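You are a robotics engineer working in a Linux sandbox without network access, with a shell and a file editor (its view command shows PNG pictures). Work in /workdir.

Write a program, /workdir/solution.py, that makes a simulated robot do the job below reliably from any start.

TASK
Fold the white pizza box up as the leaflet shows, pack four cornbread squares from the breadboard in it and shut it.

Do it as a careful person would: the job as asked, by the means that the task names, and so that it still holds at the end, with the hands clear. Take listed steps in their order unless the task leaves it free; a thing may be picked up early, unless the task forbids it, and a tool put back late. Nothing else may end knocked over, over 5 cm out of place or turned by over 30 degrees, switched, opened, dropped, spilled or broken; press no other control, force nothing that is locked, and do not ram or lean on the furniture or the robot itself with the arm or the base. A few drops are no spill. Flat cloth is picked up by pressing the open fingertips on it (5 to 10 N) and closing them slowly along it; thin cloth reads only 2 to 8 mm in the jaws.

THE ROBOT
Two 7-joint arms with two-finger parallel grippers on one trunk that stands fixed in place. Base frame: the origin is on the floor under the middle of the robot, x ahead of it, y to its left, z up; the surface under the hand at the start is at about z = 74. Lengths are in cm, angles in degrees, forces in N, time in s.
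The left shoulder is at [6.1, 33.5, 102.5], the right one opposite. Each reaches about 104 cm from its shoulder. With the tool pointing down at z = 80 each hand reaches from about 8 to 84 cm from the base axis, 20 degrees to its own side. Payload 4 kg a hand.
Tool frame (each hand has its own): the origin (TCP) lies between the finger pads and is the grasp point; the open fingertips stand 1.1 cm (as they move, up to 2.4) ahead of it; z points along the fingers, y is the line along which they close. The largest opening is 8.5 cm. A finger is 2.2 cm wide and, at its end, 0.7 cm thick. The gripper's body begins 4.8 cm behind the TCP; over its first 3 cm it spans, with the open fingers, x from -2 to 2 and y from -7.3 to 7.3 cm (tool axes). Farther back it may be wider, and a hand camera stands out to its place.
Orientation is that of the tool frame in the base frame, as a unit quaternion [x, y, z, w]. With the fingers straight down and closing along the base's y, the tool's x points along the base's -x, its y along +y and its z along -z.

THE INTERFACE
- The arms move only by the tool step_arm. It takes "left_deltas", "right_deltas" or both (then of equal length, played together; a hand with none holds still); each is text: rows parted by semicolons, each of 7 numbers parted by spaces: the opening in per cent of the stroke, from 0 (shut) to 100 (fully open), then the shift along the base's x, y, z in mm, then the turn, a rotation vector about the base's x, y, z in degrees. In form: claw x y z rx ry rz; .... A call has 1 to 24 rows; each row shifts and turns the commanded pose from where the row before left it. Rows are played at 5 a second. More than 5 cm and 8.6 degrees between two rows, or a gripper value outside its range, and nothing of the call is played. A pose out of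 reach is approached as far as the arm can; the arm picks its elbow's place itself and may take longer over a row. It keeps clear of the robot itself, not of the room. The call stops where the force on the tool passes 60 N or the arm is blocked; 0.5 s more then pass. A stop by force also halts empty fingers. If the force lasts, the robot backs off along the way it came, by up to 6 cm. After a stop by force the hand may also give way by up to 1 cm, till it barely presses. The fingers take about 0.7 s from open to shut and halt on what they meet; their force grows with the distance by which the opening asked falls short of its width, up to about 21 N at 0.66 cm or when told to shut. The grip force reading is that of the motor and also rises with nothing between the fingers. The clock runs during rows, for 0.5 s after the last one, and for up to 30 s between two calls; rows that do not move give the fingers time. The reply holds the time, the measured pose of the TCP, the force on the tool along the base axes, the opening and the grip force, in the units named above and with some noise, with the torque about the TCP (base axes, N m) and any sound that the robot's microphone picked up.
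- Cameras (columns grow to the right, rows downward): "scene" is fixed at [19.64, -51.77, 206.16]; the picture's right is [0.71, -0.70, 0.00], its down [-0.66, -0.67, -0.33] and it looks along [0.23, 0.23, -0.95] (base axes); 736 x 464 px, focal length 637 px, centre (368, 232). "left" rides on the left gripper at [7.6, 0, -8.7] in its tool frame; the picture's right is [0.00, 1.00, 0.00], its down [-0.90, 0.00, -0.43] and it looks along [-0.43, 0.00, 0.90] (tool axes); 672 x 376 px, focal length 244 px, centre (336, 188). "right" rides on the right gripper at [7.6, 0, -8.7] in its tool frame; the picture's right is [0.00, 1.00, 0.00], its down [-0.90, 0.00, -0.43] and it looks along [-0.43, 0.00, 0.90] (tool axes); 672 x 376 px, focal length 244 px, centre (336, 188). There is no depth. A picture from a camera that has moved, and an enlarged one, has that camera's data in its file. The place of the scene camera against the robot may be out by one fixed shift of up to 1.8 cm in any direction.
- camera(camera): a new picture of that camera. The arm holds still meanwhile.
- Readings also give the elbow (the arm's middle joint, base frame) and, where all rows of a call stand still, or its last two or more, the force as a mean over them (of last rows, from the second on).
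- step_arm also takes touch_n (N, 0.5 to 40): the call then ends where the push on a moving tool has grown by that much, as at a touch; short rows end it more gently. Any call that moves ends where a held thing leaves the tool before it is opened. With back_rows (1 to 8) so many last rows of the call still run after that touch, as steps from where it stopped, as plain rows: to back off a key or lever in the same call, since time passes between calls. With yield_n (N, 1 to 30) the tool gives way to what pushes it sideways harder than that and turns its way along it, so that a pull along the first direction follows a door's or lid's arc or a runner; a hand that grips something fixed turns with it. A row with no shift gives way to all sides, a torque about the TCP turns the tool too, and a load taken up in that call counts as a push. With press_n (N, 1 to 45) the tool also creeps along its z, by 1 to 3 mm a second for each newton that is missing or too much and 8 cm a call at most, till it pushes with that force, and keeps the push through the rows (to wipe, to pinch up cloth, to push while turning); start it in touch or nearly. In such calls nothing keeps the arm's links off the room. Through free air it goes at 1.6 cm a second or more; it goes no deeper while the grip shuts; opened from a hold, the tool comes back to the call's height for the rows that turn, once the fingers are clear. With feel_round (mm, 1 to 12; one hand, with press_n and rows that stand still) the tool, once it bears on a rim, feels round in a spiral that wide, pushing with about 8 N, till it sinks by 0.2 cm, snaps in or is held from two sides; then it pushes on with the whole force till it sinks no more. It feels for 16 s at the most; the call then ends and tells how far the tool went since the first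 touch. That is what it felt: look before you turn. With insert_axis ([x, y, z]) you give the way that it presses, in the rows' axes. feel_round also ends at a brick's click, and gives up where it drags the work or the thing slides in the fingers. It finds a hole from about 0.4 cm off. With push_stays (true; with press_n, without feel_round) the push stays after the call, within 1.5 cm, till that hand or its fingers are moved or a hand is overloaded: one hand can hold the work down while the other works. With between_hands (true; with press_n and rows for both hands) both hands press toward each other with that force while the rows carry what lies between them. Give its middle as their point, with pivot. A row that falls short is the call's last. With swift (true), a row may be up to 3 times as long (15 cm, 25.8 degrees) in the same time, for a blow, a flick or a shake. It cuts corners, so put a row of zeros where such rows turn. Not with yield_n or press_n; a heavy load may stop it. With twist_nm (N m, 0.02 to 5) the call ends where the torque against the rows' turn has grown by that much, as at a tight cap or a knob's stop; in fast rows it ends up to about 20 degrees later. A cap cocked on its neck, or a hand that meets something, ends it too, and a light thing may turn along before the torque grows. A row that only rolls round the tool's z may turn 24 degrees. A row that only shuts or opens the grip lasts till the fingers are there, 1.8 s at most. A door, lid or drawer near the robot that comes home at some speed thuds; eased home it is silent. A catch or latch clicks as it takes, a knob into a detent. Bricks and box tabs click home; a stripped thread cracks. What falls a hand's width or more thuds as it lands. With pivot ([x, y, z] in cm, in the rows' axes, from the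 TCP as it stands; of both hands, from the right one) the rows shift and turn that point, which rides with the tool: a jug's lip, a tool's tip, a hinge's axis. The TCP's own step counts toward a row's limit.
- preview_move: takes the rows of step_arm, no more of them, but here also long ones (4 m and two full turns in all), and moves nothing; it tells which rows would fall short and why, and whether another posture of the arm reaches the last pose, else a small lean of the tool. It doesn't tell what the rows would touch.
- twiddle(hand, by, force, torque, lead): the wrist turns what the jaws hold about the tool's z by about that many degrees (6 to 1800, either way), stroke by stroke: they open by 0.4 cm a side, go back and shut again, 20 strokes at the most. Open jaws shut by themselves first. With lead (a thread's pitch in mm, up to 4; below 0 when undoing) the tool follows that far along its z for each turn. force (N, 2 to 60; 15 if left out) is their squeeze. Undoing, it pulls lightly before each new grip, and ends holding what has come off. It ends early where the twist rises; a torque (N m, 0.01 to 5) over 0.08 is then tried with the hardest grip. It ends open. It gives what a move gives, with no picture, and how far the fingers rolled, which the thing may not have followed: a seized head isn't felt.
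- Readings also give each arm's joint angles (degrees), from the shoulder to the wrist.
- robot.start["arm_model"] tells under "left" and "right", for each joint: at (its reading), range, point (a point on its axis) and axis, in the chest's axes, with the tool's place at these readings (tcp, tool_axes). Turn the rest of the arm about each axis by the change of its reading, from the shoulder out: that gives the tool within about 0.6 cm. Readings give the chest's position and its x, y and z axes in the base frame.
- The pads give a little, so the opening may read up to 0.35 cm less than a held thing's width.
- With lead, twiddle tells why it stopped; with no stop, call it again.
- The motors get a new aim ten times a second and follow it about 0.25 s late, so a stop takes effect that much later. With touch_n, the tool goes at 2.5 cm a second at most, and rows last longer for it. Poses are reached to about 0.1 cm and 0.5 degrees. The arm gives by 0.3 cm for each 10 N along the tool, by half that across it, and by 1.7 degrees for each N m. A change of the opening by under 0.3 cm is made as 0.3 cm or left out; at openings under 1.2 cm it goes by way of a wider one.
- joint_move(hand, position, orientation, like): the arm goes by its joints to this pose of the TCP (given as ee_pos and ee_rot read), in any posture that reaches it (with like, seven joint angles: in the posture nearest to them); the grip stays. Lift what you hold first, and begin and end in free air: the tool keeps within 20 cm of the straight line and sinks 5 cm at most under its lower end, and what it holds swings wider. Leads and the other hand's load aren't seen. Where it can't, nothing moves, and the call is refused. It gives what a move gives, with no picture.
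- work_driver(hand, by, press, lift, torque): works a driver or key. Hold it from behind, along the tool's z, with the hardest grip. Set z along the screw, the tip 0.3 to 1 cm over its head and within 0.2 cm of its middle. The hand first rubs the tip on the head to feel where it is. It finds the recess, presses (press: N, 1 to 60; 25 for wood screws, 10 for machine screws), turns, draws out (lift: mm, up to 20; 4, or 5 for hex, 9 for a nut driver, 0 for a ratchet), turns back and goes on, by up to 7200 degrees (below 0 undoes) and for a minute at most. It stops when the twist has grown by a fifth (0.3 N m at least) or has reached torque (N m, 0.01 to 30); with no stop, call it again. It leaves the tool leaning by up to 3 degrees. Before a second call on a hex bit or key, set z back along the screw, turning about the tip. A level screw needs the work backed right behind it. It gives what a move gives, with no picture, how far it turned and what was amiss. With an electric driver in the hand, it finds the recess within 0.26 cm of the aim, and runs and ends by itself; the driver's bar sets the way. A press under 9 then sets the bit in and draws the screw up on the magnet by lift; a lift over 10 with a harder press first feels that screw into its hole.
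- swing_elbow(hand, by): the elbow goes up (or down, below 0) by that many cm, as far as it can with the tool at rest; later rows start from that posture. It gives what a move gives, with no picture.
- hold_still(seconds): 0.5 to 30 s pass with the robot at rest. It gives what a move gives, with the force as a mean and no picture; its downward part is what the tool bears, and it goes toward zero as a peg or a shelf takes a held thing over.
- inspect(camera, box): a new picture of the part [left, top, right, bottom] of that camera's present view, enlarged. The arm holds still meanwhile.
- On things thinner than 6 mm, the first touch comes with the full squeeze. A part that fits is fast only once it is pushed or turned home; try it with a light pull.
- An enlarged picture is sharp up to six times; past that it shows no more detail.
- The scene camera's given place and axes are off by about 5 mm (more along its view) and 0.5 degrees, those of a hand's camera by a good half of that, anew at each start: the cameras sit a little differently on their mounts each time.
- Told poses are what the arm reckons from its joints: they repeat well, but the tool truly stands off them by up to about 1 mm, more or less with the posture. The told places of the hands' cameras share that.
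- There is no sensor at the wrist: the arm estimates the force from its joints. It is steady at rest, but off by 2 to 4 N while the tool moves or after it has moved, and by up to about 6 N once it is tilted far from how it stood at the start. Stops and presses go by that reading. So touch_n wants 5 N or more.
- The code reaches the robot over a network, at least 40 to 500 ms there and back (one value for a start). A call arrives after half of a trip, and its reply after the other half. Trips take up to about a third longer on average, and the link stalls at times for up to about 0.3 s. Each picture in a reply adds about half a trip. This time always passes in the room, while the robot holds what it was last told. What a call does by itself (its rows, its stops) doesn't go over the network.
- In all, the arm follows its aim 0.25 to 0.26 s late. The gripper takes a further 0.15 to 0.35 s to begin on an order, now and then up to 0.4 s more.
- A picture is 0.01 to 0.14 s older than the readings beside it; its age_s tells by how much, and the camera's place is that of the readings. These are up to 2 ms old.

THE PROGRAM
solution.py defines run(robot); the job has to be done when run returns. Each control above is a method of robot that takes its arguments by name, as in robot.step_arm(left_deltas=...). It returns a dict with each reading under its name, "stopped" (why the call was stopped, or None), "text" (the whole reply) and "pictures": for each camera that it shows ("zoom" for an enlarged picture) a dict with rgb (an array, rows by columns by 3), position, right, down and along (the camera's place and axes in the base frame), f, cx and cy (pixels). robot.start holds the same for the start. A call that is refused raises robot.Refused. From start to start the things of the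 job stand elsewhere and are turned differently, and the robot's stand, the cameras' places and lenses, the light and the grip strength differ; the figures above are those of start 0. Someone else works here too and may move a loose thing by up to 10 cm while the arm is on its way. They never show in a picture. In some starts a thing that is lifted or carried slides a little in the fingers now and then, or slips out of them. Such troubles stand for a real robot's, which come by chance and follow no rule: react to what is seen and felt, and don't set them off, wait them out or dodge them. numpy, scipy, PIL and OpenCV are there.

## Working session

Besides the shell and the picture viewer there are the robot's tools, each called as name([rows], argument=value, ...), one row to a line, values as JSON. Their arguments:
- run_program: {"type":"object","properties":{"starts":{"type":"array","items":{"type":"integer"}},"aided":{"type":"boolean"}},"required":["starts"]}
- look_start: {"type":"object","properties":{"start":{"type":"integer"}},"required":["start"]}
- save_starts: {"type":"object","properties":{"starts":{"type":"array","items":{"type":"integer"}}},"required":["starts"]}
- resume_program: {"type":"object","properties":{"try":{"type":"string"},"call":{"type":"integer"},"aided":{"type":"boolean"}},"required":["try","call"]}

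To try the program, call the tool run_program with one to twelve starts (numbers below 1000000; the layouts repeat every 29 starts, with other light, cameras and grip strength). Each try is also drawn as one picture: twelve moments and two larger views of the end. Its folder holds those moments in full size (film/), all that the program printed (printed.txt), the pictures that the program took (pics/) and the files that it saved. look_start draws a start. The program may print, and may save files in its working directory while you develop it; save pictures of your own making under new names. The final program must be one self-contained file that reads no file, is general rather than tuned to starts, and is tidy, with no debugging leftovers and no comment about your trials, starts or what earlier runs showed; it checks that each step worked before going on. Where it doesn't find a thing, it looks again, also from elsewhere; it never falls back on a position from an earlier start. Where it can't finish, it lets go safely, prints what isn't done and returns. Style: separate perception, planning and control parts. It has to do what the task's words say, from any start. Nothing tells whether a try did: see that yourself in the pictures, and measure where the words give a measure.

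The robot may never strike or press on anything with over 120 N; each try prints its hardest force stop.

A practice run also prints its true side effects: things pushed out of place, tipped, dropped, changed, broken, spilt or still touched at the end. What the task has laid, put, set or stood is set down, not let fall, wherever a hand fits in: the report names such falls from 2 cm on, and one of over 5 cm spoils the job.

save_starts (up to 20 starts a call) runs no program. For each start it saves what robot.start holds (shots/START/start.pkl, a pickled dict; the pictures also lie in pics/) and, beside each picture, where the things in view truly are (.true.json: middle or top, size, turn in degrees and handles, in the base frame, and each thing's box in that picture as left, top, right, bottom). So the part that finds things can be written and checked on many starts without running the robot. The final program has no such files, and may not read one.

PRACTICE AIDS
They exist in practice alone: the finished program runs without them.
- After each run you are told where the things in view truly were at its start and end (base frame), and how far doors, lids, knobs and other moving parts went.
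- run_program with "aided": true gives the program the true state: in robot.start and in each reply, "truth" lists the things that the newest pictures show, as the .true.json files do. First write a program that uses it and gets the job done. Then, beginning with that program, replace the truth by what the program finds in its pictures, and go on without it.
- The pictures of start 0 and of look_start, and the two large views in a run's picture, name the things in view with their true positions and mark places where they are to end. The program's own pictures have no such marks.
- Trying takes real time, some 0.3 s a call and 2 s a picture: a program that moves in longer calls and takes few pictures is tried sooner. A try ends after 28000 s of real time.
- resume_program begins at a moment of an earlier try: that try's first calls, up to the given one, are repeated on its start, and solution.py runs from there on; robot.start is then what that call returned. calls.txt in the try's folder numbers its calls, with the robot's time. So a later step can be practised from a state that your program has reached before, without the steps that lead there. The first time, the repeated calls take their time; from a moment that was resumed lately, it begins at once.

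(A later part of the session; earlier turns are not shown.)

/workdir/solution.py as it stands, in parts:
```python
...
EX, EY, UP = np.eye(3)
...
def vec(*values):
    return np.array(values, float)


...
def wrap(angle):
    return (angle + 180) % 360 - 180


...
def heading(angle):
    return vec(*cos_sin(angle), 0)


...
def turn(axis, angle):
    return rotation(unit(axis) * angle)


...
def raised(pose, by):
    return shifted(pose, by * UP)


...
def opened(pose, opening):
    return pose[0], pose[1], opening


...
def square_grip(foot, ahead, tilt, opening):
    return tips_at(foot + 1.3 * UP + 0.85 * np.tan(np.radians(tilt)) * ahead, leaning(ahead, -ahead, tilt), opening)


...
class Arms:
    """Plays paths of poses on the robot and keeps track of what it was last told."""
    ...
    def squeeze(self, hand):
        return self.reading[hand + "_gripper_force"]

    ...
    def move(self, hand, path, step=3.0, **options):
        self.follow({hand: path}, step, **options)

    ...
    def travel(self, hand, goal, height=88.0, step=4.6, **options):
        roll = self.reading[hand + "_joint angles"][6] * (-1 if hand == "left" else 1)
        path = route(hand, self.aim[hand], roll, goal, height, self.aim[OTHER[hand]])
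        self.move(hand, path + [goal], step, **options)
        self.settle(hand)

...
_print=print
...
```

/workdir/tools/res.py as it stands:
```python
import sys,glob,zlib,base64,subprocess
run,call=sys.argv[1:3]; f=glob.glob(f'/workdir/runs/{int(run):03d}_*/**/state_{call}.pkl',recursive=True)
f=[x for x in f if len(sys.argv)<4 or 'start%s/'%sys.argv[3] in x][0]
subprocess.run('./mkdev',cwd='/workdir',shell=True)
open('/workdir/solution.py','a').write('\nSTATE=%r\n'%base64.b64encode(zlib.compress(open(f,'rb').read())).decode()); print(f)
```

```bash
cd /workdir && grep -o "probe.*" runs/058_start66/log.txt; cat > dev/g4.py <<'E'

def run(robot):
    F=open('log.txt','w'); a=Arms(robot); h='left'; rng=np.random.default_rng(1)
    def show(): r=a.reading; return '%.2f/%.0f%s'%(r['left_grip_width'],r['left_gripper_force'],'!'*bool(r['stopped']))
    def cmd(ws):
        a.call('step_arm',left_deltas='; '.join('%.4f 0 0 0 0 0 0'%(100*w/8.5) for w in ws)); a.aim[h]=opened(a.aim[h],ws[-1]); return show()
    for (x,y,yaw),steps in zip(SQS,STRATS):
      for quarter,W in ((0,4.6),(1,5.2)):
        head=min((yaw-90+90*quarter+k for k in (0,180)),key=lambda d:abs(wrap(d+40)))
        g=square_grip(vec(x,y,75),heading(head),10,W)
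        a.travel(h,raised(opened(g,W+1.0),6),86); a.move(h,[opened(g,W+1.0)],1.0); out=[]
        for n in range(CYCLES):
            off=rng.uniform(-0.2,0.2)*g[1][:,1]; a.move(h,[(g[0]+off,turn(UP,rng.uniform(-4,4))@g[1],W+1.0)])
            res=[cmd([W+s]*4) for s in steps]; out.append('>'.join(res[1:])); cmd([W+1.0]*2)
        a.move(h,[opened(g,W+1.0)]); pr=[]
        for w in (0.05,0.15,0.25,0.35):
            cmd([W+0.4]*2); pr.append(cmd([W-w]*3))
            if a.squeeze(h)>2.5: break
        _print(steps,W,*out,'probe',*pr,file=F,flush=True); cmd([W+1.0]*2); a.move(h,[raised(a.aim[h],6)])
SQS=((50.7,4.8,98),(60.5,-2.5,97),(51.3,-3.2,94),(59.9,5.5,92))
CYCLES=8
STRATS=[(0.1,-0.5),(0.1,-0.57),(0.1,-0.64),(0.2,-0.17,-0.52)]
E
python3 tools/res.py 62 369 87 && cat dev/g4.py >> solution.py
```

```text
probe 4.59/0 4.49/0 4.49/0
probe 4.59/0 4.52/1 4.52/3
probe 4.55/0 4.52/2 4.52/1
probe 4.59/0 4.52/1 4.49/2
/workdir/runs/062_start87/state_369.pkl
```

resume_program(try="062_start87", call=369)

```text
start 87: the program ran to its end; ended at 1506 s after 374 calls; force stops 0; side effects: cornbread broken; cornbread broken; cornbread broken; picture: runs/071_start87/film.png
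truly, at the start (base frame, cm): white pizza box middle [63.1, -27.6, 74.2], turned 161.0 degrees; cornbread square middle [50.7, 4.8, 76.5], turned 98.0 degrees; white pizza box inside top [63.1, -27.7, 74.3], turned 161.0 degrees; cornbread square middle [60.5, -2.5, 76.5], turned 97.0 degrees; cornbread square middle [51.3, -3.2, 76.5], turned 94.0 degrees; cornbread square middle [59.9, 5.5, 76.5], turned 92.0 degrees; white pizza box right back ear middle [48.9, -35.0, 74.2], turned to -0.0 degrees (shut 90.0, open 0.0); white pizza box back wall middle [59.4, -38.6, 74.2], turned to -0.1 degrees (shut 90.0, open 0.0); white pizza box right lid wing middle [46.2, -46.2, 74.1], turned to 0.0 degrees (shut 90.0, open 0.0); white pizza box right side middle [52.6, -24.0, 74.2], turned to -0.0 degrees (shut 90.0, open 0.0); white pizza box lid middle [55.9, -49.1, 74.1], turned to 0.1 degrees (shut 90.0, open 0.0); breadboard middle [55.6, 1.1, 74.5], turned 95.0 degrees; napkin middle [55.7, 22.2, 75.8], its own corners [[59.8, 24.4, 74.1], [65.3, 18.4, 74.1], [57.2, 13.3, 74.1], [44.6, 31.0, 74.1]], 29% lying open; white pizza box left back ear middle [70.0, -42.1, 74.2], turned to -0.0 degrees (shut 90.0, open 0.0); white pizza box left lid wing middle [65.4, -52.7, 74.1], turned to 0.0 degrees (shut 90.0, open 0.0); white pizza box left side middle [73.7, -31.1, 74.2], turned to -0.0 degrees (shut 90.0, open 0.0)
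truly, at the end (base frame, cm): white pizza box middle [47.6, -19.9, 74.1], turned -179.0 degrees; cornbread square middle [50.7, 4.8, 76.5], turned 98.0 degrees; white pizza box inside top [47.6, -20.0, 74.3], turned -179.0 degrees; cornbread square middle [60.5, -2.9, 76.5], turned 99.0 degrees; cornbread square middle [51.2, -3.4, 76.5], turned 92.0 degrees; cornbread square middle [59.9, 5.3, 76.5], turned 90.0 degrees; breadboard middle [55.6, 1.1, 74.5], turned 95.0 degrees; white pizza box lid flap middle [47.9, -46.4, 90.1], turned to 49.3 degrees (shut 90.0, open 0.0); napkin middle [55.7, 22.2, 75.8], its own corners [[59.8, 24.4, 74.1], [65.3, 18.4, 74.1], [57.2, 13.3, 74.1], [44.6, 31.0, 74.1]], 29% lying open; white pizza box right lid wing middle [39.7, -38.7, 84.4], turned to 94.4 degrees (shut 90.0, open 0.0); white pizza box wall top middle [47.6, -11.0, 79.1], turned to 79.7 degrees (shut 90.0, open 0.0); white pizza box front wall middle [47.5, -10.7, 76.6], turned to 89.5 degrees (shut 90.0, open 0.0); white pizza box inner wall middle [47.6, -11.4, 76.8], turned to 99.4 degrees (shut 90.0, open 0.0); white pizza box lid middle [47.8, -39.6, 82.7], turned to -0.2 degrees (shut 90.0, open 0.0); white pizza box right front ear middle [41.8, -11.1, 76.7], turned to 89.6 degrees (shut 90.0, open 0.0); white pizza box left side middle [56.3, -19.8, 76.6], turned to 89.2 degrees (shut 90.0, open 0.0)
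truly, parts that move: white pizza box right back ear turns from 90 (shut) to 0 (open) degrees: -0 at the start, -0 to 84.5 on the way, 84.5 at the end; white pizza box back wall turns from 90 (shut) to 0 (open) degrees: -0.1 at the start, -0.1 to 39 on the way, 39 at the end; white pizza box right lid wing turns from 90 (shut) to 0 (open) degrees: 0 at the start, 0 to 94.4 on the way, 94.4 at the end; white pizza box right side turns from 90 (shut) to 0 (open) degrees: -0 at the start, -0 to 88.7 on the way, 88.7 at the end; white pizza box lid turns from 90 (shut) to 0 (open) degrees: 0.1 at the start, -0.2 to 0.1 on the way, -0.2 at the end; white pizza box left back ear turns from 90 (shut) to 0 (open) degrees: -0 at the start, -0 to 85.1 on the way, 85.1 at the end; white pizza box left lid wing turns from 90 (shut) to 0 (open) degrees: 0 at the start, 0 to 94.2 on the way, 94.2 at the end; white pizza box left side turns from 90 (shut) to 0 (open) degrees: -0 at the start, -0 to 89.2 on the way, 89.2 at the end
```

```bash
cd /workdir && grep probe runs/071_start87/log.txt
```

```text
(0.1, -0.5) 4.6 4.37/10 4.29/11 4.29/7 4.29/6 4.29/11 4.21/2! 4.16/0 4.11/0 probe 4.52/0 4.45/0 4.32/0 4.24/0
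(0.1, -0.5) 5.2 4.84/0! 4.76/0 4.76/0 4.73/0! 4.73/0 4.73/0 4.73/0 4.73/0 probe 5.12/0 5.04/0 4.91/0 4.84/0
(0.1, -0.57) 4.6 4.32/12 4.32/14 4.24/11 4.32/14 4.32/13 4.24/8 4.24/10 4.29/12 probe 4.55/0 4.47/0 4.39/1 4.39/2!
(0.1, -0.57) 5.2 4.97/15 4.91/15 4.91/12 4.91/16 4.84/7 4.89/11 4.97/16 4.81/9 probe 5.12/0 5.07/0 4.99/2 4.91/5
(0.1, -0.64) 4.6 4.29/18 4.32/15 4.32/18 4.32/19 4.24/16 4.32/22 4.37/23 4.32/20 probe 4.60/0 4.52/0 4.37/6
(0.1, -0.64) 5.2 4.89/18 4.84/16 4.89/15 4.84/15 4.84/14 4.84/15 4.89/15 4.89/16 probe 5.15/0 5.12/1 5.25/0! 4.97/2
(0.2, -0.17, -0.52) 4.6 4.52/3>4.32/11 4.52/1>4.32/11 4.47/2>4.32/11 4.47/1>4.29/11 4.52/2>4.32/11 4.45/6>4.37/13 4.52/1>4.32/10 4.47/2>4.32/11 probe 4.55/1 4.47/2 4.37/0! 4.29/0
(0.2, -0.17, -0.52) 5.2 4.97/0!>5.67/0! 4.99/0>4.73/0 4.99/0>4.73/0 4.99/0>4.73/0 4.99/0>4.76/0 5.04/0>4.73/0 5.04/0>4.73/0 5.04/0>4.73/0 probe 5.12/0 5.04/0 4.91/0 4.84/0
```

```bash
cd /workdir && python3 - <<'E'
s=open('dev/g4.py').read()
a=s.index("        a.move(h,[opened(g,W+1.0)]); pr=[]"); b=s.index("SQS=((")
s=s[:a]+'''        a.move(h,[raised(a.aim[h],7)]); r=a.call('camera',camera='left')
        _print(steps,W,*out,'probe',file=F,flush=True)
    a.move(h,[raised(a.aim[h],15)]); r=a.call('camera',camera='left')
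    for t in r.get('truth',[]):
        if t['name']=='cornbread square': _print('probe',t,file=F,flush=True)
'''+s[b:]
s=s.replace('CYCLES=8','CYCLES=5').replace("STRATS=[(0.1,-0.5),(0.1,-0.57),(0.1,-0.64),(0.2,-0.17,-0.52)]","STRATS=[(0.03,-0.57),(0.0,-0.6),(-0.0,-0.64),(0.0,-0.70)]").replace("(0.03,-0.57),(0.0,-0.6),(-0.0,-0.64),(0.0,-0.70)","(0.1,-0.57),(0.1,-0.6),(0.1,-0.64),(0.1,-0.70)")
open('dev/g5.py','w').write(s)
E
python3 tools/res.py 62 369 87 && cat dev/g5.py >> solution.py
```

```text
/workdir/runs/062_start87/state_369.pkl
```

resume_program(try="062_start87", call=369, aided=true)

```text
start 87: the program ran to its end; ended at 1220 s after 194 calls; force stops 0; side effects: cornbread broken; picture: runs/072_start87/film.png
truly, at the start (base frame, cm): white pizza box middle [63.1, -27.6, 74.2], turned 161.0 degrees; cornbread square middle [50.7, 4.8, 76.5], turned 98.0 degrees; white pizza box inside top [63.1, -27.7, 74.3], turned 161.0 degrees; cornbread square middle [60.5, -2.5, 76.5], turned 97.0 degrees; cornbread square middle [51.3, -3.2, 76.5], turned 94.0 degrees; cornbread square middle [59.9, 5.5, 76.5], turned 92.0 degrees; white pizza box right back ear middle [48.9, -35.0, 74.2], turned to -0.0 degrees (shut 90.0, open 0.0); white pizza box back wall middle [59.4, -38.6, 74.2], turned to -0.1 degrees (shut 90.0, open 0.0); white pizza box right lid wing middle [46.2, -46.2, 74.1], turned to 0.0 degrees (shut 90.0, open 0.0); white pizza box right side middle [52.6, -24.0, 74.2], turned to -0.0 degrees (shut 90.0, open 0.0); white pizza box lid middle [55.9, -49.1, 74.1], turned to 0.1 degrees (shut 90.0, open 0.0); breadboard middle [55.6, 1.1, 74.5], turned 95.0 degrees; napkin middle [55.7, 22.2, 75.8], its own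 corners [[59.8, 24.4, 74.1], [65.3, 18.4, 74.1], [57.2, 13.3, 74.1], [44.6, 31.0, 74.1]], 29% lying open; white pizza box left back ear middle [70.0, -42.1, 74.2], turned to -0.0 degrees (shut 90.0, open 0.0); white pizza box left lid wing middle [65.4, -52.7, 74.1], turned to 0.0 degrees (shut 90.0, open 0.0); white pizza box left side middle [73.7, -31.1, 74.2], turned to -0.0 degrees (shut 90.0, open 0.0)
truly, at the end (base frame, cm): white pizza box middle [47.6, -19.9, 74.1], turned -179.0 degrees; cornbread square middle [50.9, 4.7, 76.5], turned 98.0 degrees; white pizza box inside top [47.6, -20.0, 74.3], turned -179.0 degrees; cornbread square middle [60.5, -2.4, 76.5], turned 96.0 degrees; cornbread square middle [51.2, -3.2, 76.5], turned 96.0 degrees; cornbread square middle [59.8, 5.2, 76.5], turned 92.0 degrees; white pizza box lid flap middle [47.9, -46.4, 90.1], turned to 49.3 degrees (shut 90.0, open 0.0); white pizza box right lid wing middle [39.7, -38.7, 84.4], turned to 94.4 degrees (shut 90.0, open 0.0); white pizza box lid middle [47.8, -39.6, 82.7], turned to -0.2 degrees (shut 90.0, open 0.0); breadboard middle [55.6, 1.1, 74.5], turned 95.0 degrees; white pizza box left lid wing middle [55.9, -38.6, 84.4], turned to 94.2 degrees (shut 90.0, open 0.0); white pizza box wall top middle [47.6, -11.0, 79.1], turned to 79.7 degrees (shut 90.0, open 0.0); napkin middle [55.7, 22.2, 75.8], its own corners [[59.8, 24.4, 74.1], [65.3, 18.4, 74.1], [57.2, 13.3, 74.1], [44.6, 31.0, 74.1]], 29% lying open; white pizza box front wall middle [47.5, -10.7, 76.6], turned to 89.5 degrees (shut 90.0, open 0.0); white pizza box inner wall middle [47.6, -11.4, 76.8], turned to 99.4 degrees (shut 90.0, open 0.0); white pizza box right back ear middle [41.7, -29.0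, 76.7], turned to 84.5 degrees (shut 90.0, open 0.0)
truly, parts that move: white pizza box right back ear turns from 90 (shut) to 0 (open) degrees: -0 at the start, -0 to 84.5 on the way, 84.5 at the end; white pizza box back wall turns from 90 (shut) to 0 (open) degrees: -0.1 at the start, -0.1 to 39 on the way, 39 at the end; white pizza box right lid wing turns from 90 (shut) to 0 (open) degrees: 0 at the start, 0 to 94.4 on the way, 94.4 at the end; white pizza box right side turns from 90 (shut) to 0 (open) degrees: -0 at the start, -0 to 88.7 on the way, 88.7 at the end; white pizza box lid turns from 90 (shut) to 0 (open) degrees: 0.1 at the start, -0.2 to 0.1 on the way, -0.2 at the end; white pizza box left back ear turns from 90 (shut) to 0 (open) degrees: -0 at the start, -0 to 85.1 on the way, 85.1 at the end; white pizza box left lid wing turns from 90 (shut) to 0 (open) degrees: 0 at the start, 0 to 94.2 on the way, 94.2 at the end; white pizza box left side turns from 90 (shut) to 0 (open) degrees: -0 at the start, -0 to 89.2 on the way, 89.2 at the end
```

```bash
cd /workdir && grep probe runs/072_start87/log.txt | cut -c1-330
```

```text
(0.1, -0.57) 4.6 4.32/12 4.29/11 4.29/10 4.24/8 4.32/12 probe
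(0.1, -0.57) 5.2 4.89/12 4.91/13 4.89/11 4.89/11 4.91/12 probe
(0.1, -0.6) 4.6 4.24/15 4.37/17 4.29/11 4.29/12 4.29/15 probe
(0.1, -0.6) 5.2 4.99/20 4.91/13 4.91/14 4.84/11 4.89/14 probe
(0.1, -0.64) 4.6 4.32/18 4.37/20 4.29/16 4.29/14 4.29/14 probe
(0.1, -0.64) 5.2 4.89/18 4.89/18 4.91/19 4.63/1! 4.63/6 probe
(0.1, -0.7) 4.6 4.16/13 4.16/12 4.11/8 4.16/9 4.21/12 probe
(0.1, -0.7) 5.2 4.73/13 4.73/12 4.84/16 4.84/18 4.81/15 probe
probe {'name': 'cornbread square', 'centre': [50.9, 4.7, 76.5], 'size': [4.6, 5.2, 3.0], 'yaw': 98.0, 'tilt': 0, 'foot_top_z': [75.0, 78.0]}
probe {'name': 'cornbread square', 'centre': [60.5, -2.4, 76.5], 'size': [4.6, 5.2, 3.0], 'yaw': 96.0, 'tilt': 0, 'foot_top_z': [75.0, 78.0]}
probe {'name': 'cornbread square', 'centre': [51.2, -3.2, 76.5], 'size': [4.6, 5.2, 3.0], 'yaw': 96.0, 'tilt': 0, 'foot_top_z': [75.0, 78.0]}
probe {'name': 'cornbread square', 'centre': [59.8, 5.2, 76.5], 'size': [4.6, 5.2, 3.0], 'yaw': 92.0, 'tilt': 0, 'foot_top_z': [75.0, 78.0]}
```

```bash
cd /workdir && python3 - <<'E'
s=open('dev/g5.py').read()
s=s.replace("res=[cmd([W+s]*4) for s in steps]; out.append('>'.join(res[1:])); cmd([W+1.0]*2)",
"""res=[cmd([W+s]*4 if np.isscalar(s) else [W+q for q in s]) for s in steps]; out.append(res[-1][2:]+'*'*('!' in ''.join(res[:-1]))); bad=a.squeeze(h)<2.5; cmd([W+1.0]*2)
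            if bad: break""")
s=s.replace('CYCLES=5','CYCLES=20')
s=s[:s.index('STRATS=')]+"STRATS=[(0.1,-0.58),(-0.04,-0.58),(0.35,-0.58),(0.35,(0.04,-0.27,-0.58,-0.58,-0.58,-0.58))]\n"
s=s.replace("_print('probe',t,file=F,flush=True)","pass")
open('dev/g6.py','w').write(s)
E
python3 tools/res.py 62 369 87 && cat dev/g6.py >> solution.py && python3 -c "import ast;ast.parse(open('solution.py').read())"
```

```text
/workdir/runs/062_start87/state_369.pkl
```

resume_program(try="062_start87", call=369)

```text
start 87: the program ran to its end; ended at 1563 s after 402 calls; force stops 0; side effects: cornbread broken; cornbread broken; cornbread broken; picture: runs/073_start87/film.png
truly, at the start (base frame, cm): white pizza box middle [63.1, -27.6, 74.2], turned 161.0 degrees; cornbread square middle [50.7, 4.8, 76.5], turned 98.0 degrees; white pizza box inside top [63.1, -27.7, 74.3], turned 161.0 degrees; cornbread square middle [60.5, -2.5, 76.5], turned 97.0 degrees; cornbread square middle [51.3, -3.2, 76.5], turned 94.0 degrees; cornbread square middle [59.9, 5.5, 76.5], turned 92.0 degrees; white pizza box right back ear middle [48.9, -35.0, 74.2], turned to -0.0 degrees (shut 90.0, open 0.0); white pizza box back wall middle [59.4, -38.6, 74.2], turned to -0.1 degrees (shut 90.0, open 0.0); white pizza box right lid wing middle [46.2, -46.2, 74.1], turned to 0.0 degrees (shut 90.0, open 0.0); white pizza box right side middle [52.6, -24.0, 74.2], turned to -0.0 degrees (shut 90.0, open 0.0); white pizza box lid middle [55.9, -49.1, 74.1], turned to 0.1 degrees (shut 90.0, open 0.0); breadboard middle [55.6, 1.1, 74.5], turned 95.0 degrees; napkin middle [55.7, 22.2, 75.8], its own corners [[59.8, 24.4, 74.1], [65.3, 18.4, 74.1], [57.2, 13.3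, 74.1], [44.6, 31.0, 74.1]], 29% lying open; white pizza box left back ear middle [70.0, -42.1, 74.2], turned to -0.0 degrees (shut 90.0, open 0.0); white pizza box left lid wing middle [65.4, -52.7, 74.1], turned to 0.0 degrees (shut 90.0, open 0.0); white pizza box left side middle [73.7, -31.1, 74.2], turned to -0.0 degrees (shut 90.0, open 0.0)
truly, at the end (base frame, cm): white pizza box middle [47.6, -19.9, 74.1], turned -179.0 degrees; cornbread square middle [50.7, 4.7, 76.5], turned 99.0 degrees; white pizza box inside top [47.6, -20.0, 74.3], turned -179.0 degrees; cornbread square middle [60.4, -2.5, 76.5], turned 97.0 degrees; cornbread square middle [51.4, -3.7, 76.5], turned 96.0 degrees; cornbread square middle [60.1, 5.4, 76.5], turned 93.0 degrees; white pizza box lid flap middle [47.9, -46.4, 90.1], turned to 49.3 degrees (shut 90.0, open 0.0); white pizza box right lid wing middle [39.7, -38.7, 84.4], turned to 94.4 degrees (shut 90.0, open 0.0); white pizza box lid middle [47.8, -39.6, 82.7], turned to -0.2 degrees (shut 90.0, open 0.0); breadboard middle [55.6, 1.1, 74.5], turned 95.0 degrees; white pizza box left lid wing middle [55.9, -38.6, 84.4], turned to 94.2 degrees (shut 90.0, open 0.0); white pizza box wall top middle [47.6, -11.0, 79.1], turned to 79.7 degrees (shut 90.0, open 0.0); napkin middle [55.7, 22.2, 75.8], its own corners [[59.8, 24.4, 74.1], [65.3, 18.4, 74.1], [57.2, 13.3, 74.1], [44.6, 31.0, 74.1]], 29% lying open; white pizza box front wall middle [47.5, -10.7, 76.6], turned to 89.5 degrees (shut 90.0, open 0.0); white pizza box inner wall middle [47.6, -11.4, 76.8], turned to 99.4 degrees (shut 90.0, open 0.0); white pizza box right back ear middle [41.7, -29.0, 76.7], turned to 84.5 degrees (shut 90.0, open 0.0)
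truly, parts that move: white pizza box right back ear turns from 90 (shut) to 0 (open) degrees: -0 at the start, -0 to 84.5 on the way, 84.5 at the end; white pizza box back wall turns from 90 (shut) to 0 (open) degrees: -0.1 at the start, -0.1 to 39 on the way, 39 at the end; white pizza box right lid wing turns from 90 (shut) to 0 (open) degrees: 0 at the start, 0 to 94.4 on the way, 94.4 at the end; white pizza box right side turns from 90 (shut) to 0 (open) degrees: -0 at the start, -0 to 88.7 on the way, 88.7 at the end; white pizza box lid turns from 90 (shut) to 0 (open) degrees: 0.1 at the start, -0.2 to 0.1 on the way, -0.2 at the end; white pizza box left back ear turns from 90 (shut) to 0 (open) degrees: -0 at the start, -0 to 85.1 on the way, 85.1 at the end; white pizza box left lid wing turns from 90 (shut) to 0 (open) degrees: 0 at the start, 0 to 94.2 on the way, 94.2 at the end; white pizza box left side turns from 90 (shut) to 0 (open) degrees: -0 at the start, -0 to 89.2 on the way, 89.2 at the end
```

```bash
cd /workdir && grep probe runs/073_start87/log.txt | cut -c1-330
```

```text
(0.1, -0.58) 4.6 32/12 29/11 29/12 29/9 32/15 24/8 29/9 29/11 29/12 29/10 24/11 32/14 24/11 29/10 29/12 32/15 29/12 29/10 24/8 29/12 probe
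(0.1, -0.58) 5.2 91/16 81/7 84/11 89/10 84/11 63/0! probe
(-0.04, -0.58) 4.6 29/11 29/14 24/11 24/11 29/12 29/8 21/7 21/9 24/9 04/0! probe
(-0.04, -0.58) 5.2 84/10 89/13 91/11 89/12 89/10 84/11 84/7 89/0! probe
(0.35, -0.58) 4.6 32/15 32/14 32/14 37/15 39/18 39/20 32/15 32/16 32/13 32/14 29/16 29/16 39/19 24/11 32/12 32/11 37/19 24/12 24/13 29/11 probe
(0.35, -0.58) 5.2 89/16 97/16 97/15 97/14 91/17 89/16 89/12 97/16 91/16 91/13 91/16 84/11 91/11 84/12 91/12 89/12 89/13 84/11 91/14 91/11 probe
(0.35, (0.04, -0.27, -0.58, -0.58, -0.58, -0.58)) 4.6 29/12 00/1! probe
(0.35, (0.04, -0.27, -0.58, -0.58, -0.58, -0.58)) 5.2 89/13 84/12 63/8 73/3 68/5 81/0! probe
```

```bash
cd /workdir && python3 - <<'E'
s=open('dev/g6.py').read()
s=s[:s.index('STRATS=')]+"STRATS=[(0.03,0.6,-0.57),(1.5,-0.57),(0.08,0.6,-0.52),(1.5,-0.52)]\n"
s=s.replace("opened(g,W+1.0),6),86); a.move(h,[opened(g,W+1.0)],1.0)","opened(g,W+1.0),6),86); a.move(h,[opened(g,W+1.0)],1.0)")
open('dev/g7.py','w').write(s)
E
python3 tools/res.py 62 369 87 && cat dev/g7.py >> solution.py && python3 -c "import ast;ast.parse(open('solution.py').read())"
```

```text
/workdir/runs/062_start87/state_369.pkl
```

resume_program(try="062_start87", call=369)

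```text
start 87: the program ran to its end; ended at 1808 s after 545 calls; force stops 0; side effects: cornbread broken; cornbread broken; cornbread broken; picture: runs/074_start87/film.png
truly, at the start (base frame, cm): white pizza box middle [63.1, -27.6, 74.2], turned 161.0 degrees; cornbread square middle [50.7, 4.8, 76.5], turned 98.0 degrees; white pizza box inside top [63.1, -27.7, 74.3], turned 161.0 degrees; cornbread square middle [60.5, -2.5, 76.5], turned 97.0 degrees; cornbread square middle [51.3, -3.2, 76.5], turned 94.0 degrees; cornbread square middle [59.9, 5.5, 76.5], turned 92.0 degrees; white pizza box right back ear middle [48.9, -35.0, 74.2], turned to -0.0 degrees (shut 90.0, open 0.0); white pizza box back wall middle [59.4, -38.6, 74.2], turned to -0.1 degrees (shut 90.0, open 0.0); white pizza box right lid wing middle [46.2, -46.2, 74.1], turned to 0.0 degrees (shut 90.0, open 0.0); white pizza box right side middle [52.6, -24.0, 74.2], turned to -0.0 degrees (shut 90.0, open 0.0); white pizza box lid middle [55.9, -49.1, 74.1], turned to 0.1 degrees (shut 90.0, open 0.0); breadboard middle [55.6, 1.1, 74.5], turned 95.0 degrees; napkin middle [55.7, 22.2, 75.8], its own corners [[59.8, 24.4, 74.1], [65.3, 18.4, 74.1], [57.2, 13.3, 74.1], [44.6, 31.0, 74.1]], 29% lying open; white pizza box left back ear middle [70.0, -42.1, 74.2], turned to -0.0 degrees (shut 90.0, open 0.0); white pizza box left lid wing middle [65.4, -52.7, 74.1], turned to 0.0 degrees (shut 90.0, open 0.0); white pizza box left side middle [73.7, -31.1, 74.2], turned to -0.0 degrees (shut 90.0, open 0.0)
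truly, at the end (base frame, cm): white pizza box middle [47.6, -19.9, 74.1], turned -179.0 degrees; cornbread square middle [50.6, 4.6, 76.5], turned 98.0 degrees; white pizza box inside top [47.6, -20.0, 74.3], turned -179.0 degrees; cornbread square middle [60.7, -3.3, 76.5], turned 96.0 degrees; cornbread square middle [51.5, -3.2, 76.5], turned 93.0 degrees; cornbread square middle [60.0, 5.4, 76.5], turned 94.0 degrees; white pizza box lid flap middle [47.9, -46.4, 90.1], turned to 49.3 degrees (shut 90.0, open 0.0); white pizza box right lid wing middle [39.7, -38.7, 84.4], turned to 94.4 degrees (shut 90.0, open 0.0); white pizza box lid middle [47.8, -39.6, 82.7], turned to -0.2 degrees (shut 90.0, open 0.0); breadboard middle [55.6, 1.1, 74.5], turned 95.0 degrees; white pizza box left lid wing middle [55.9, -38.6, 84.4], turned to 94.2 degrees (shut 90.0, open 0.0); white pizza box wall top middle [47.6, -11.0, 79.1], turned to 79.7 degrees (shut 90.0, open 0.0); napkin middle [55.7, 22.2, 75.8], its own corners [[59.8, 24.4, 74.1], [65.3, 18.4, 74.1], [57.2, 13.3, 74.1], [44.6, 31.0, 74.1]], 29% lying open; white pizza box front wall middle [47.5, -10.7, 76.6], turned to 89.5 degrees (shut 90.0, open 0.0); white pizza box inner wall middle [47.6, -11.4, 76.8], turned to 99.4 degrees (shut 90.0, open 0.0); white pizza box right back ear middle [41.7, -29.0, 76.7], turned to 84.5 degrees (shut 90.0, open 0.0)
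truly, parts that move: white pizza box right back ear turns from 90 (shut) to 0 (open) degrees: -0 at the start, -0 to 84.5 on the way, 84.5 at the end; white pizza box back wall turns from 90 (shut) to 0 (open) degrees: -0.1 at the start, -0.1 to 39 on the way, 39 at the end; white pizza box right lid wing turns from 90 (shut) to 0 (open) degrees: 0 at the start, 0 to 94.4 on the way, 94.4 at the end; white pizza box right side turns from 90 (shut) to 0 (open) degrees: -0 at the start, -0 to 88.7 on the way, 88.7 at the end; white pizza box lid turns from 90 (shut) to 0 (open) degrees: 0.1 at the start, -0.2 to 0.1 on the way, -0.2 at the end; white pizza box left back ear turns from 90 (shut) to 0 (open) degrees: -0 at the start, -0 to 85.1 on the way, 85.1 at the end; white pizza box left lid wing turns from 90 (shut) to 0 (open) degrees: 0 at the start, 0 to 94.2 on the way, 94.2 at the end; white pizza box left side turns from 90 (shut) to 0 (open) degrees: -0 at the start, -0 to 89.2 on the way, 89.2 at the end
```

```bash
cd /workdir && grep probe runs/074_start87/log.txt | cut -c1-330
```

```text
(0.03, 0.6, -0.57) 4.6 39/18 32/14 29/10 29/9 32/11 29/13 32/11 29/12 29/11 29/11 24/11 37/18 29/11 29/12 32/12 32/14 32/12 32/15 29/8 32/15 probe
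(0.03, 0.6, -0.57) 5.2 91/12 89/11 91/0! probe
(1.5, -0.57) 4.6 37/14 37/14 29/12 29/12 39/17 21/11 32/11 32/17 24/10 29/12 24/8 29/11 16/3! 11/4 16/6 21/7 97/0! probe
(1.5, -0.57) 5.2 91/15 89/12 91/13 89/12 89/12 91/11 91/11 91/14 97/17 97/18 89/14 91/13 91/14 91/12 89/13 89/12 04/20 89/12 91/15 91/12 probe
(0.08, 0.6, -0.52) 4.6 39/16 37/11 32/11 32/11 32/11 37/15 39/15 37/14 39/16 37/12 32/13 39/16 39/15 37/12 39/16 32/12 37/12 32/11 39/13 37/11 probe
(0.08, 0.6, -0.52) 5.2 97/12 91/12 99/15 97/12 97/11 99/13 97/14 91/12 91/11 91/12 97/12 99/15 97/15 91/12 97/15 99/16 97/15 91/12 91/11 97/13 probe
(1.5, -0.52) 4.6 07/0! probe
(1.5, -0.52) 5.2 97/11 97/12 91/12 91/11 97/10 91/9 97/10 99/13 89/11 91/11 68/0! probe
```

```bash
cd /workdir; ls; wc -l src/*.py
```

```text
__pycache__
dev
log.txt
mk
mkdev
mkfinal
pics
runs
shots
solution.py
src
start0
tools
work
  181 src/a_geom.py
  370 src/b_see.py
  619 src/c_plan.py
  258 src/d_ctrl.py
  425 src/e_job.py
 1853 total
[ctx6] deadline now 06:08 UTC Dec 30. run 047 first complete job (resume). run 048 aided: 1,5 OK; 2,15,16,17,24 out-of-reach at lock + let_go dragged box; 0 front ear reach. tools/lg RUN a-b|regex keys
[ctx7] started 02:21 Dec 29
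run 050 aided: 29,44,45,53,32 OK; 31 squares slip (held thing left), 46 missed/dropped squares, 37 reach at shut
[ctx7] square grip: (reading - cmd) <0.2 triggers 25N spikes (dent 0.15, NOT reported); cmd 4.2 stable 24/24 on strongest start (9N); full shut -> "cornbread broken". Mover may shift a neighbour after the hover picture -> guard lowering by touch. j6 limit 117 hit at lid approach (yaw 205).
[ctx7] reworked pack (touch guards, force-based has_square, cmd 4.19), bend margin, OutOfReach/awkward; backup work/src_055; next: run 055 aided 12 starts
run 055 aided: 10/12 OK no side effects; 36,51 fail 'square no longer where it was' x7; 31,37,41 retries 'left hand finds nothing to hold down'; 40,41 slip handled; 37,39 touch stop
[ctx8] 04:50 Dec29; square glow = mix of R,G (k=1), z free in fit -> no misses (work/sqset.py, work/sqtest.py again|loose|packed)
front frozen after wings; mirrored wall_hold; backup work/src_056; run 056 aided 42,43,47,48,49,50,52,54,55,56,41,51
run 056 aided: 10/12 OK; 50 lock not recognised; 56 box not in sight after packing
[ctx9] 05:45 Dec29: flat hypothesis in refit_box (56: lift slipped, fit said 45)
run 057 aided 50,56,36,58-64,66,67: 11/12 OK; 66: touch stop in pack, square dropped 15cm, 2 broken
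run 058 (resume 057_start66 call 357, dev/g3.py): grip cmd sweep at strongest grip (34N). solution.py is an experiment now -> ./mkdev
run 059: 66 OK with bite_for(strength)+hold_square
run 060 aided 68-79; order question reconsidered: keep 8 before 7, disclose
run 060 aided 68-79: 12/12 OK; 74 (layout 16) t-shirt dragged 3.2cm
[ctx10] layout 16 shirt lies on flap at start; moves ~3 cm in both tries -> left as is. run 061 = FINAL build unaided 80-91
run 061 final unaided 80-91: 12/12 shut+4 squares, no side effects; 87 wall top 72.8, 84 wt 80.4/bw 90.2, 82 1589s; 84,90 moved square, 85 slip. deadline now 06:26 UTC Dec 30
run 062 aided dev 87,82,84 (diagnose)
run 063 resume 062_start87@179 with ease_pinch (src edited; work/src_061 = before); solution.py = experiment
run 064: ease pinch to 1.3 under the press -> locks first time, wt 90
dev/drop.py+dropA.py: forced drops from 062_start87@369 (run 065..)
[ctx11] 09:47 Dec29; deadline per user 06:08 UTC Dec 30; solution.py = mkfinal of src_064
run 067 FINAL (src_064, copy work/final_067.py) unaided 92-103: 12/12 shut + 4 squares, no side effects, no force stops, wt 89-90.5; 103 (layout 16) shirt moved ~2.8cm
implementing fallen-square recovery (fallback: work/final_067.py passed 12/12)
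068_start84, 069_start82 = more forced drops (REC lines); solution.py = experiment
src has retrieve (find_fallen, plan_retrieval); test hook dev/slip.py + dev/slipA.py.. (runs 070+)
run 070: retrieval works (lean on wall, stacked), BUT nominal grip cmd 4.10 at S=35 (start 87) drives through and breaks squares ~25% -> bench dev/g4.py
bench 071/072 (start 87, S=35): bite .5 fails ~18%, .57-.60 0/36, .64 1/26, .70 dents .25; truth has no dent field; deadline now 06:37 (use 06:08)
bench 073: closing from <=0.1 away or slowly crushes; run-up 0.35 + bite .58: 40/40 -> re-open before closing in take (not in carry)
```

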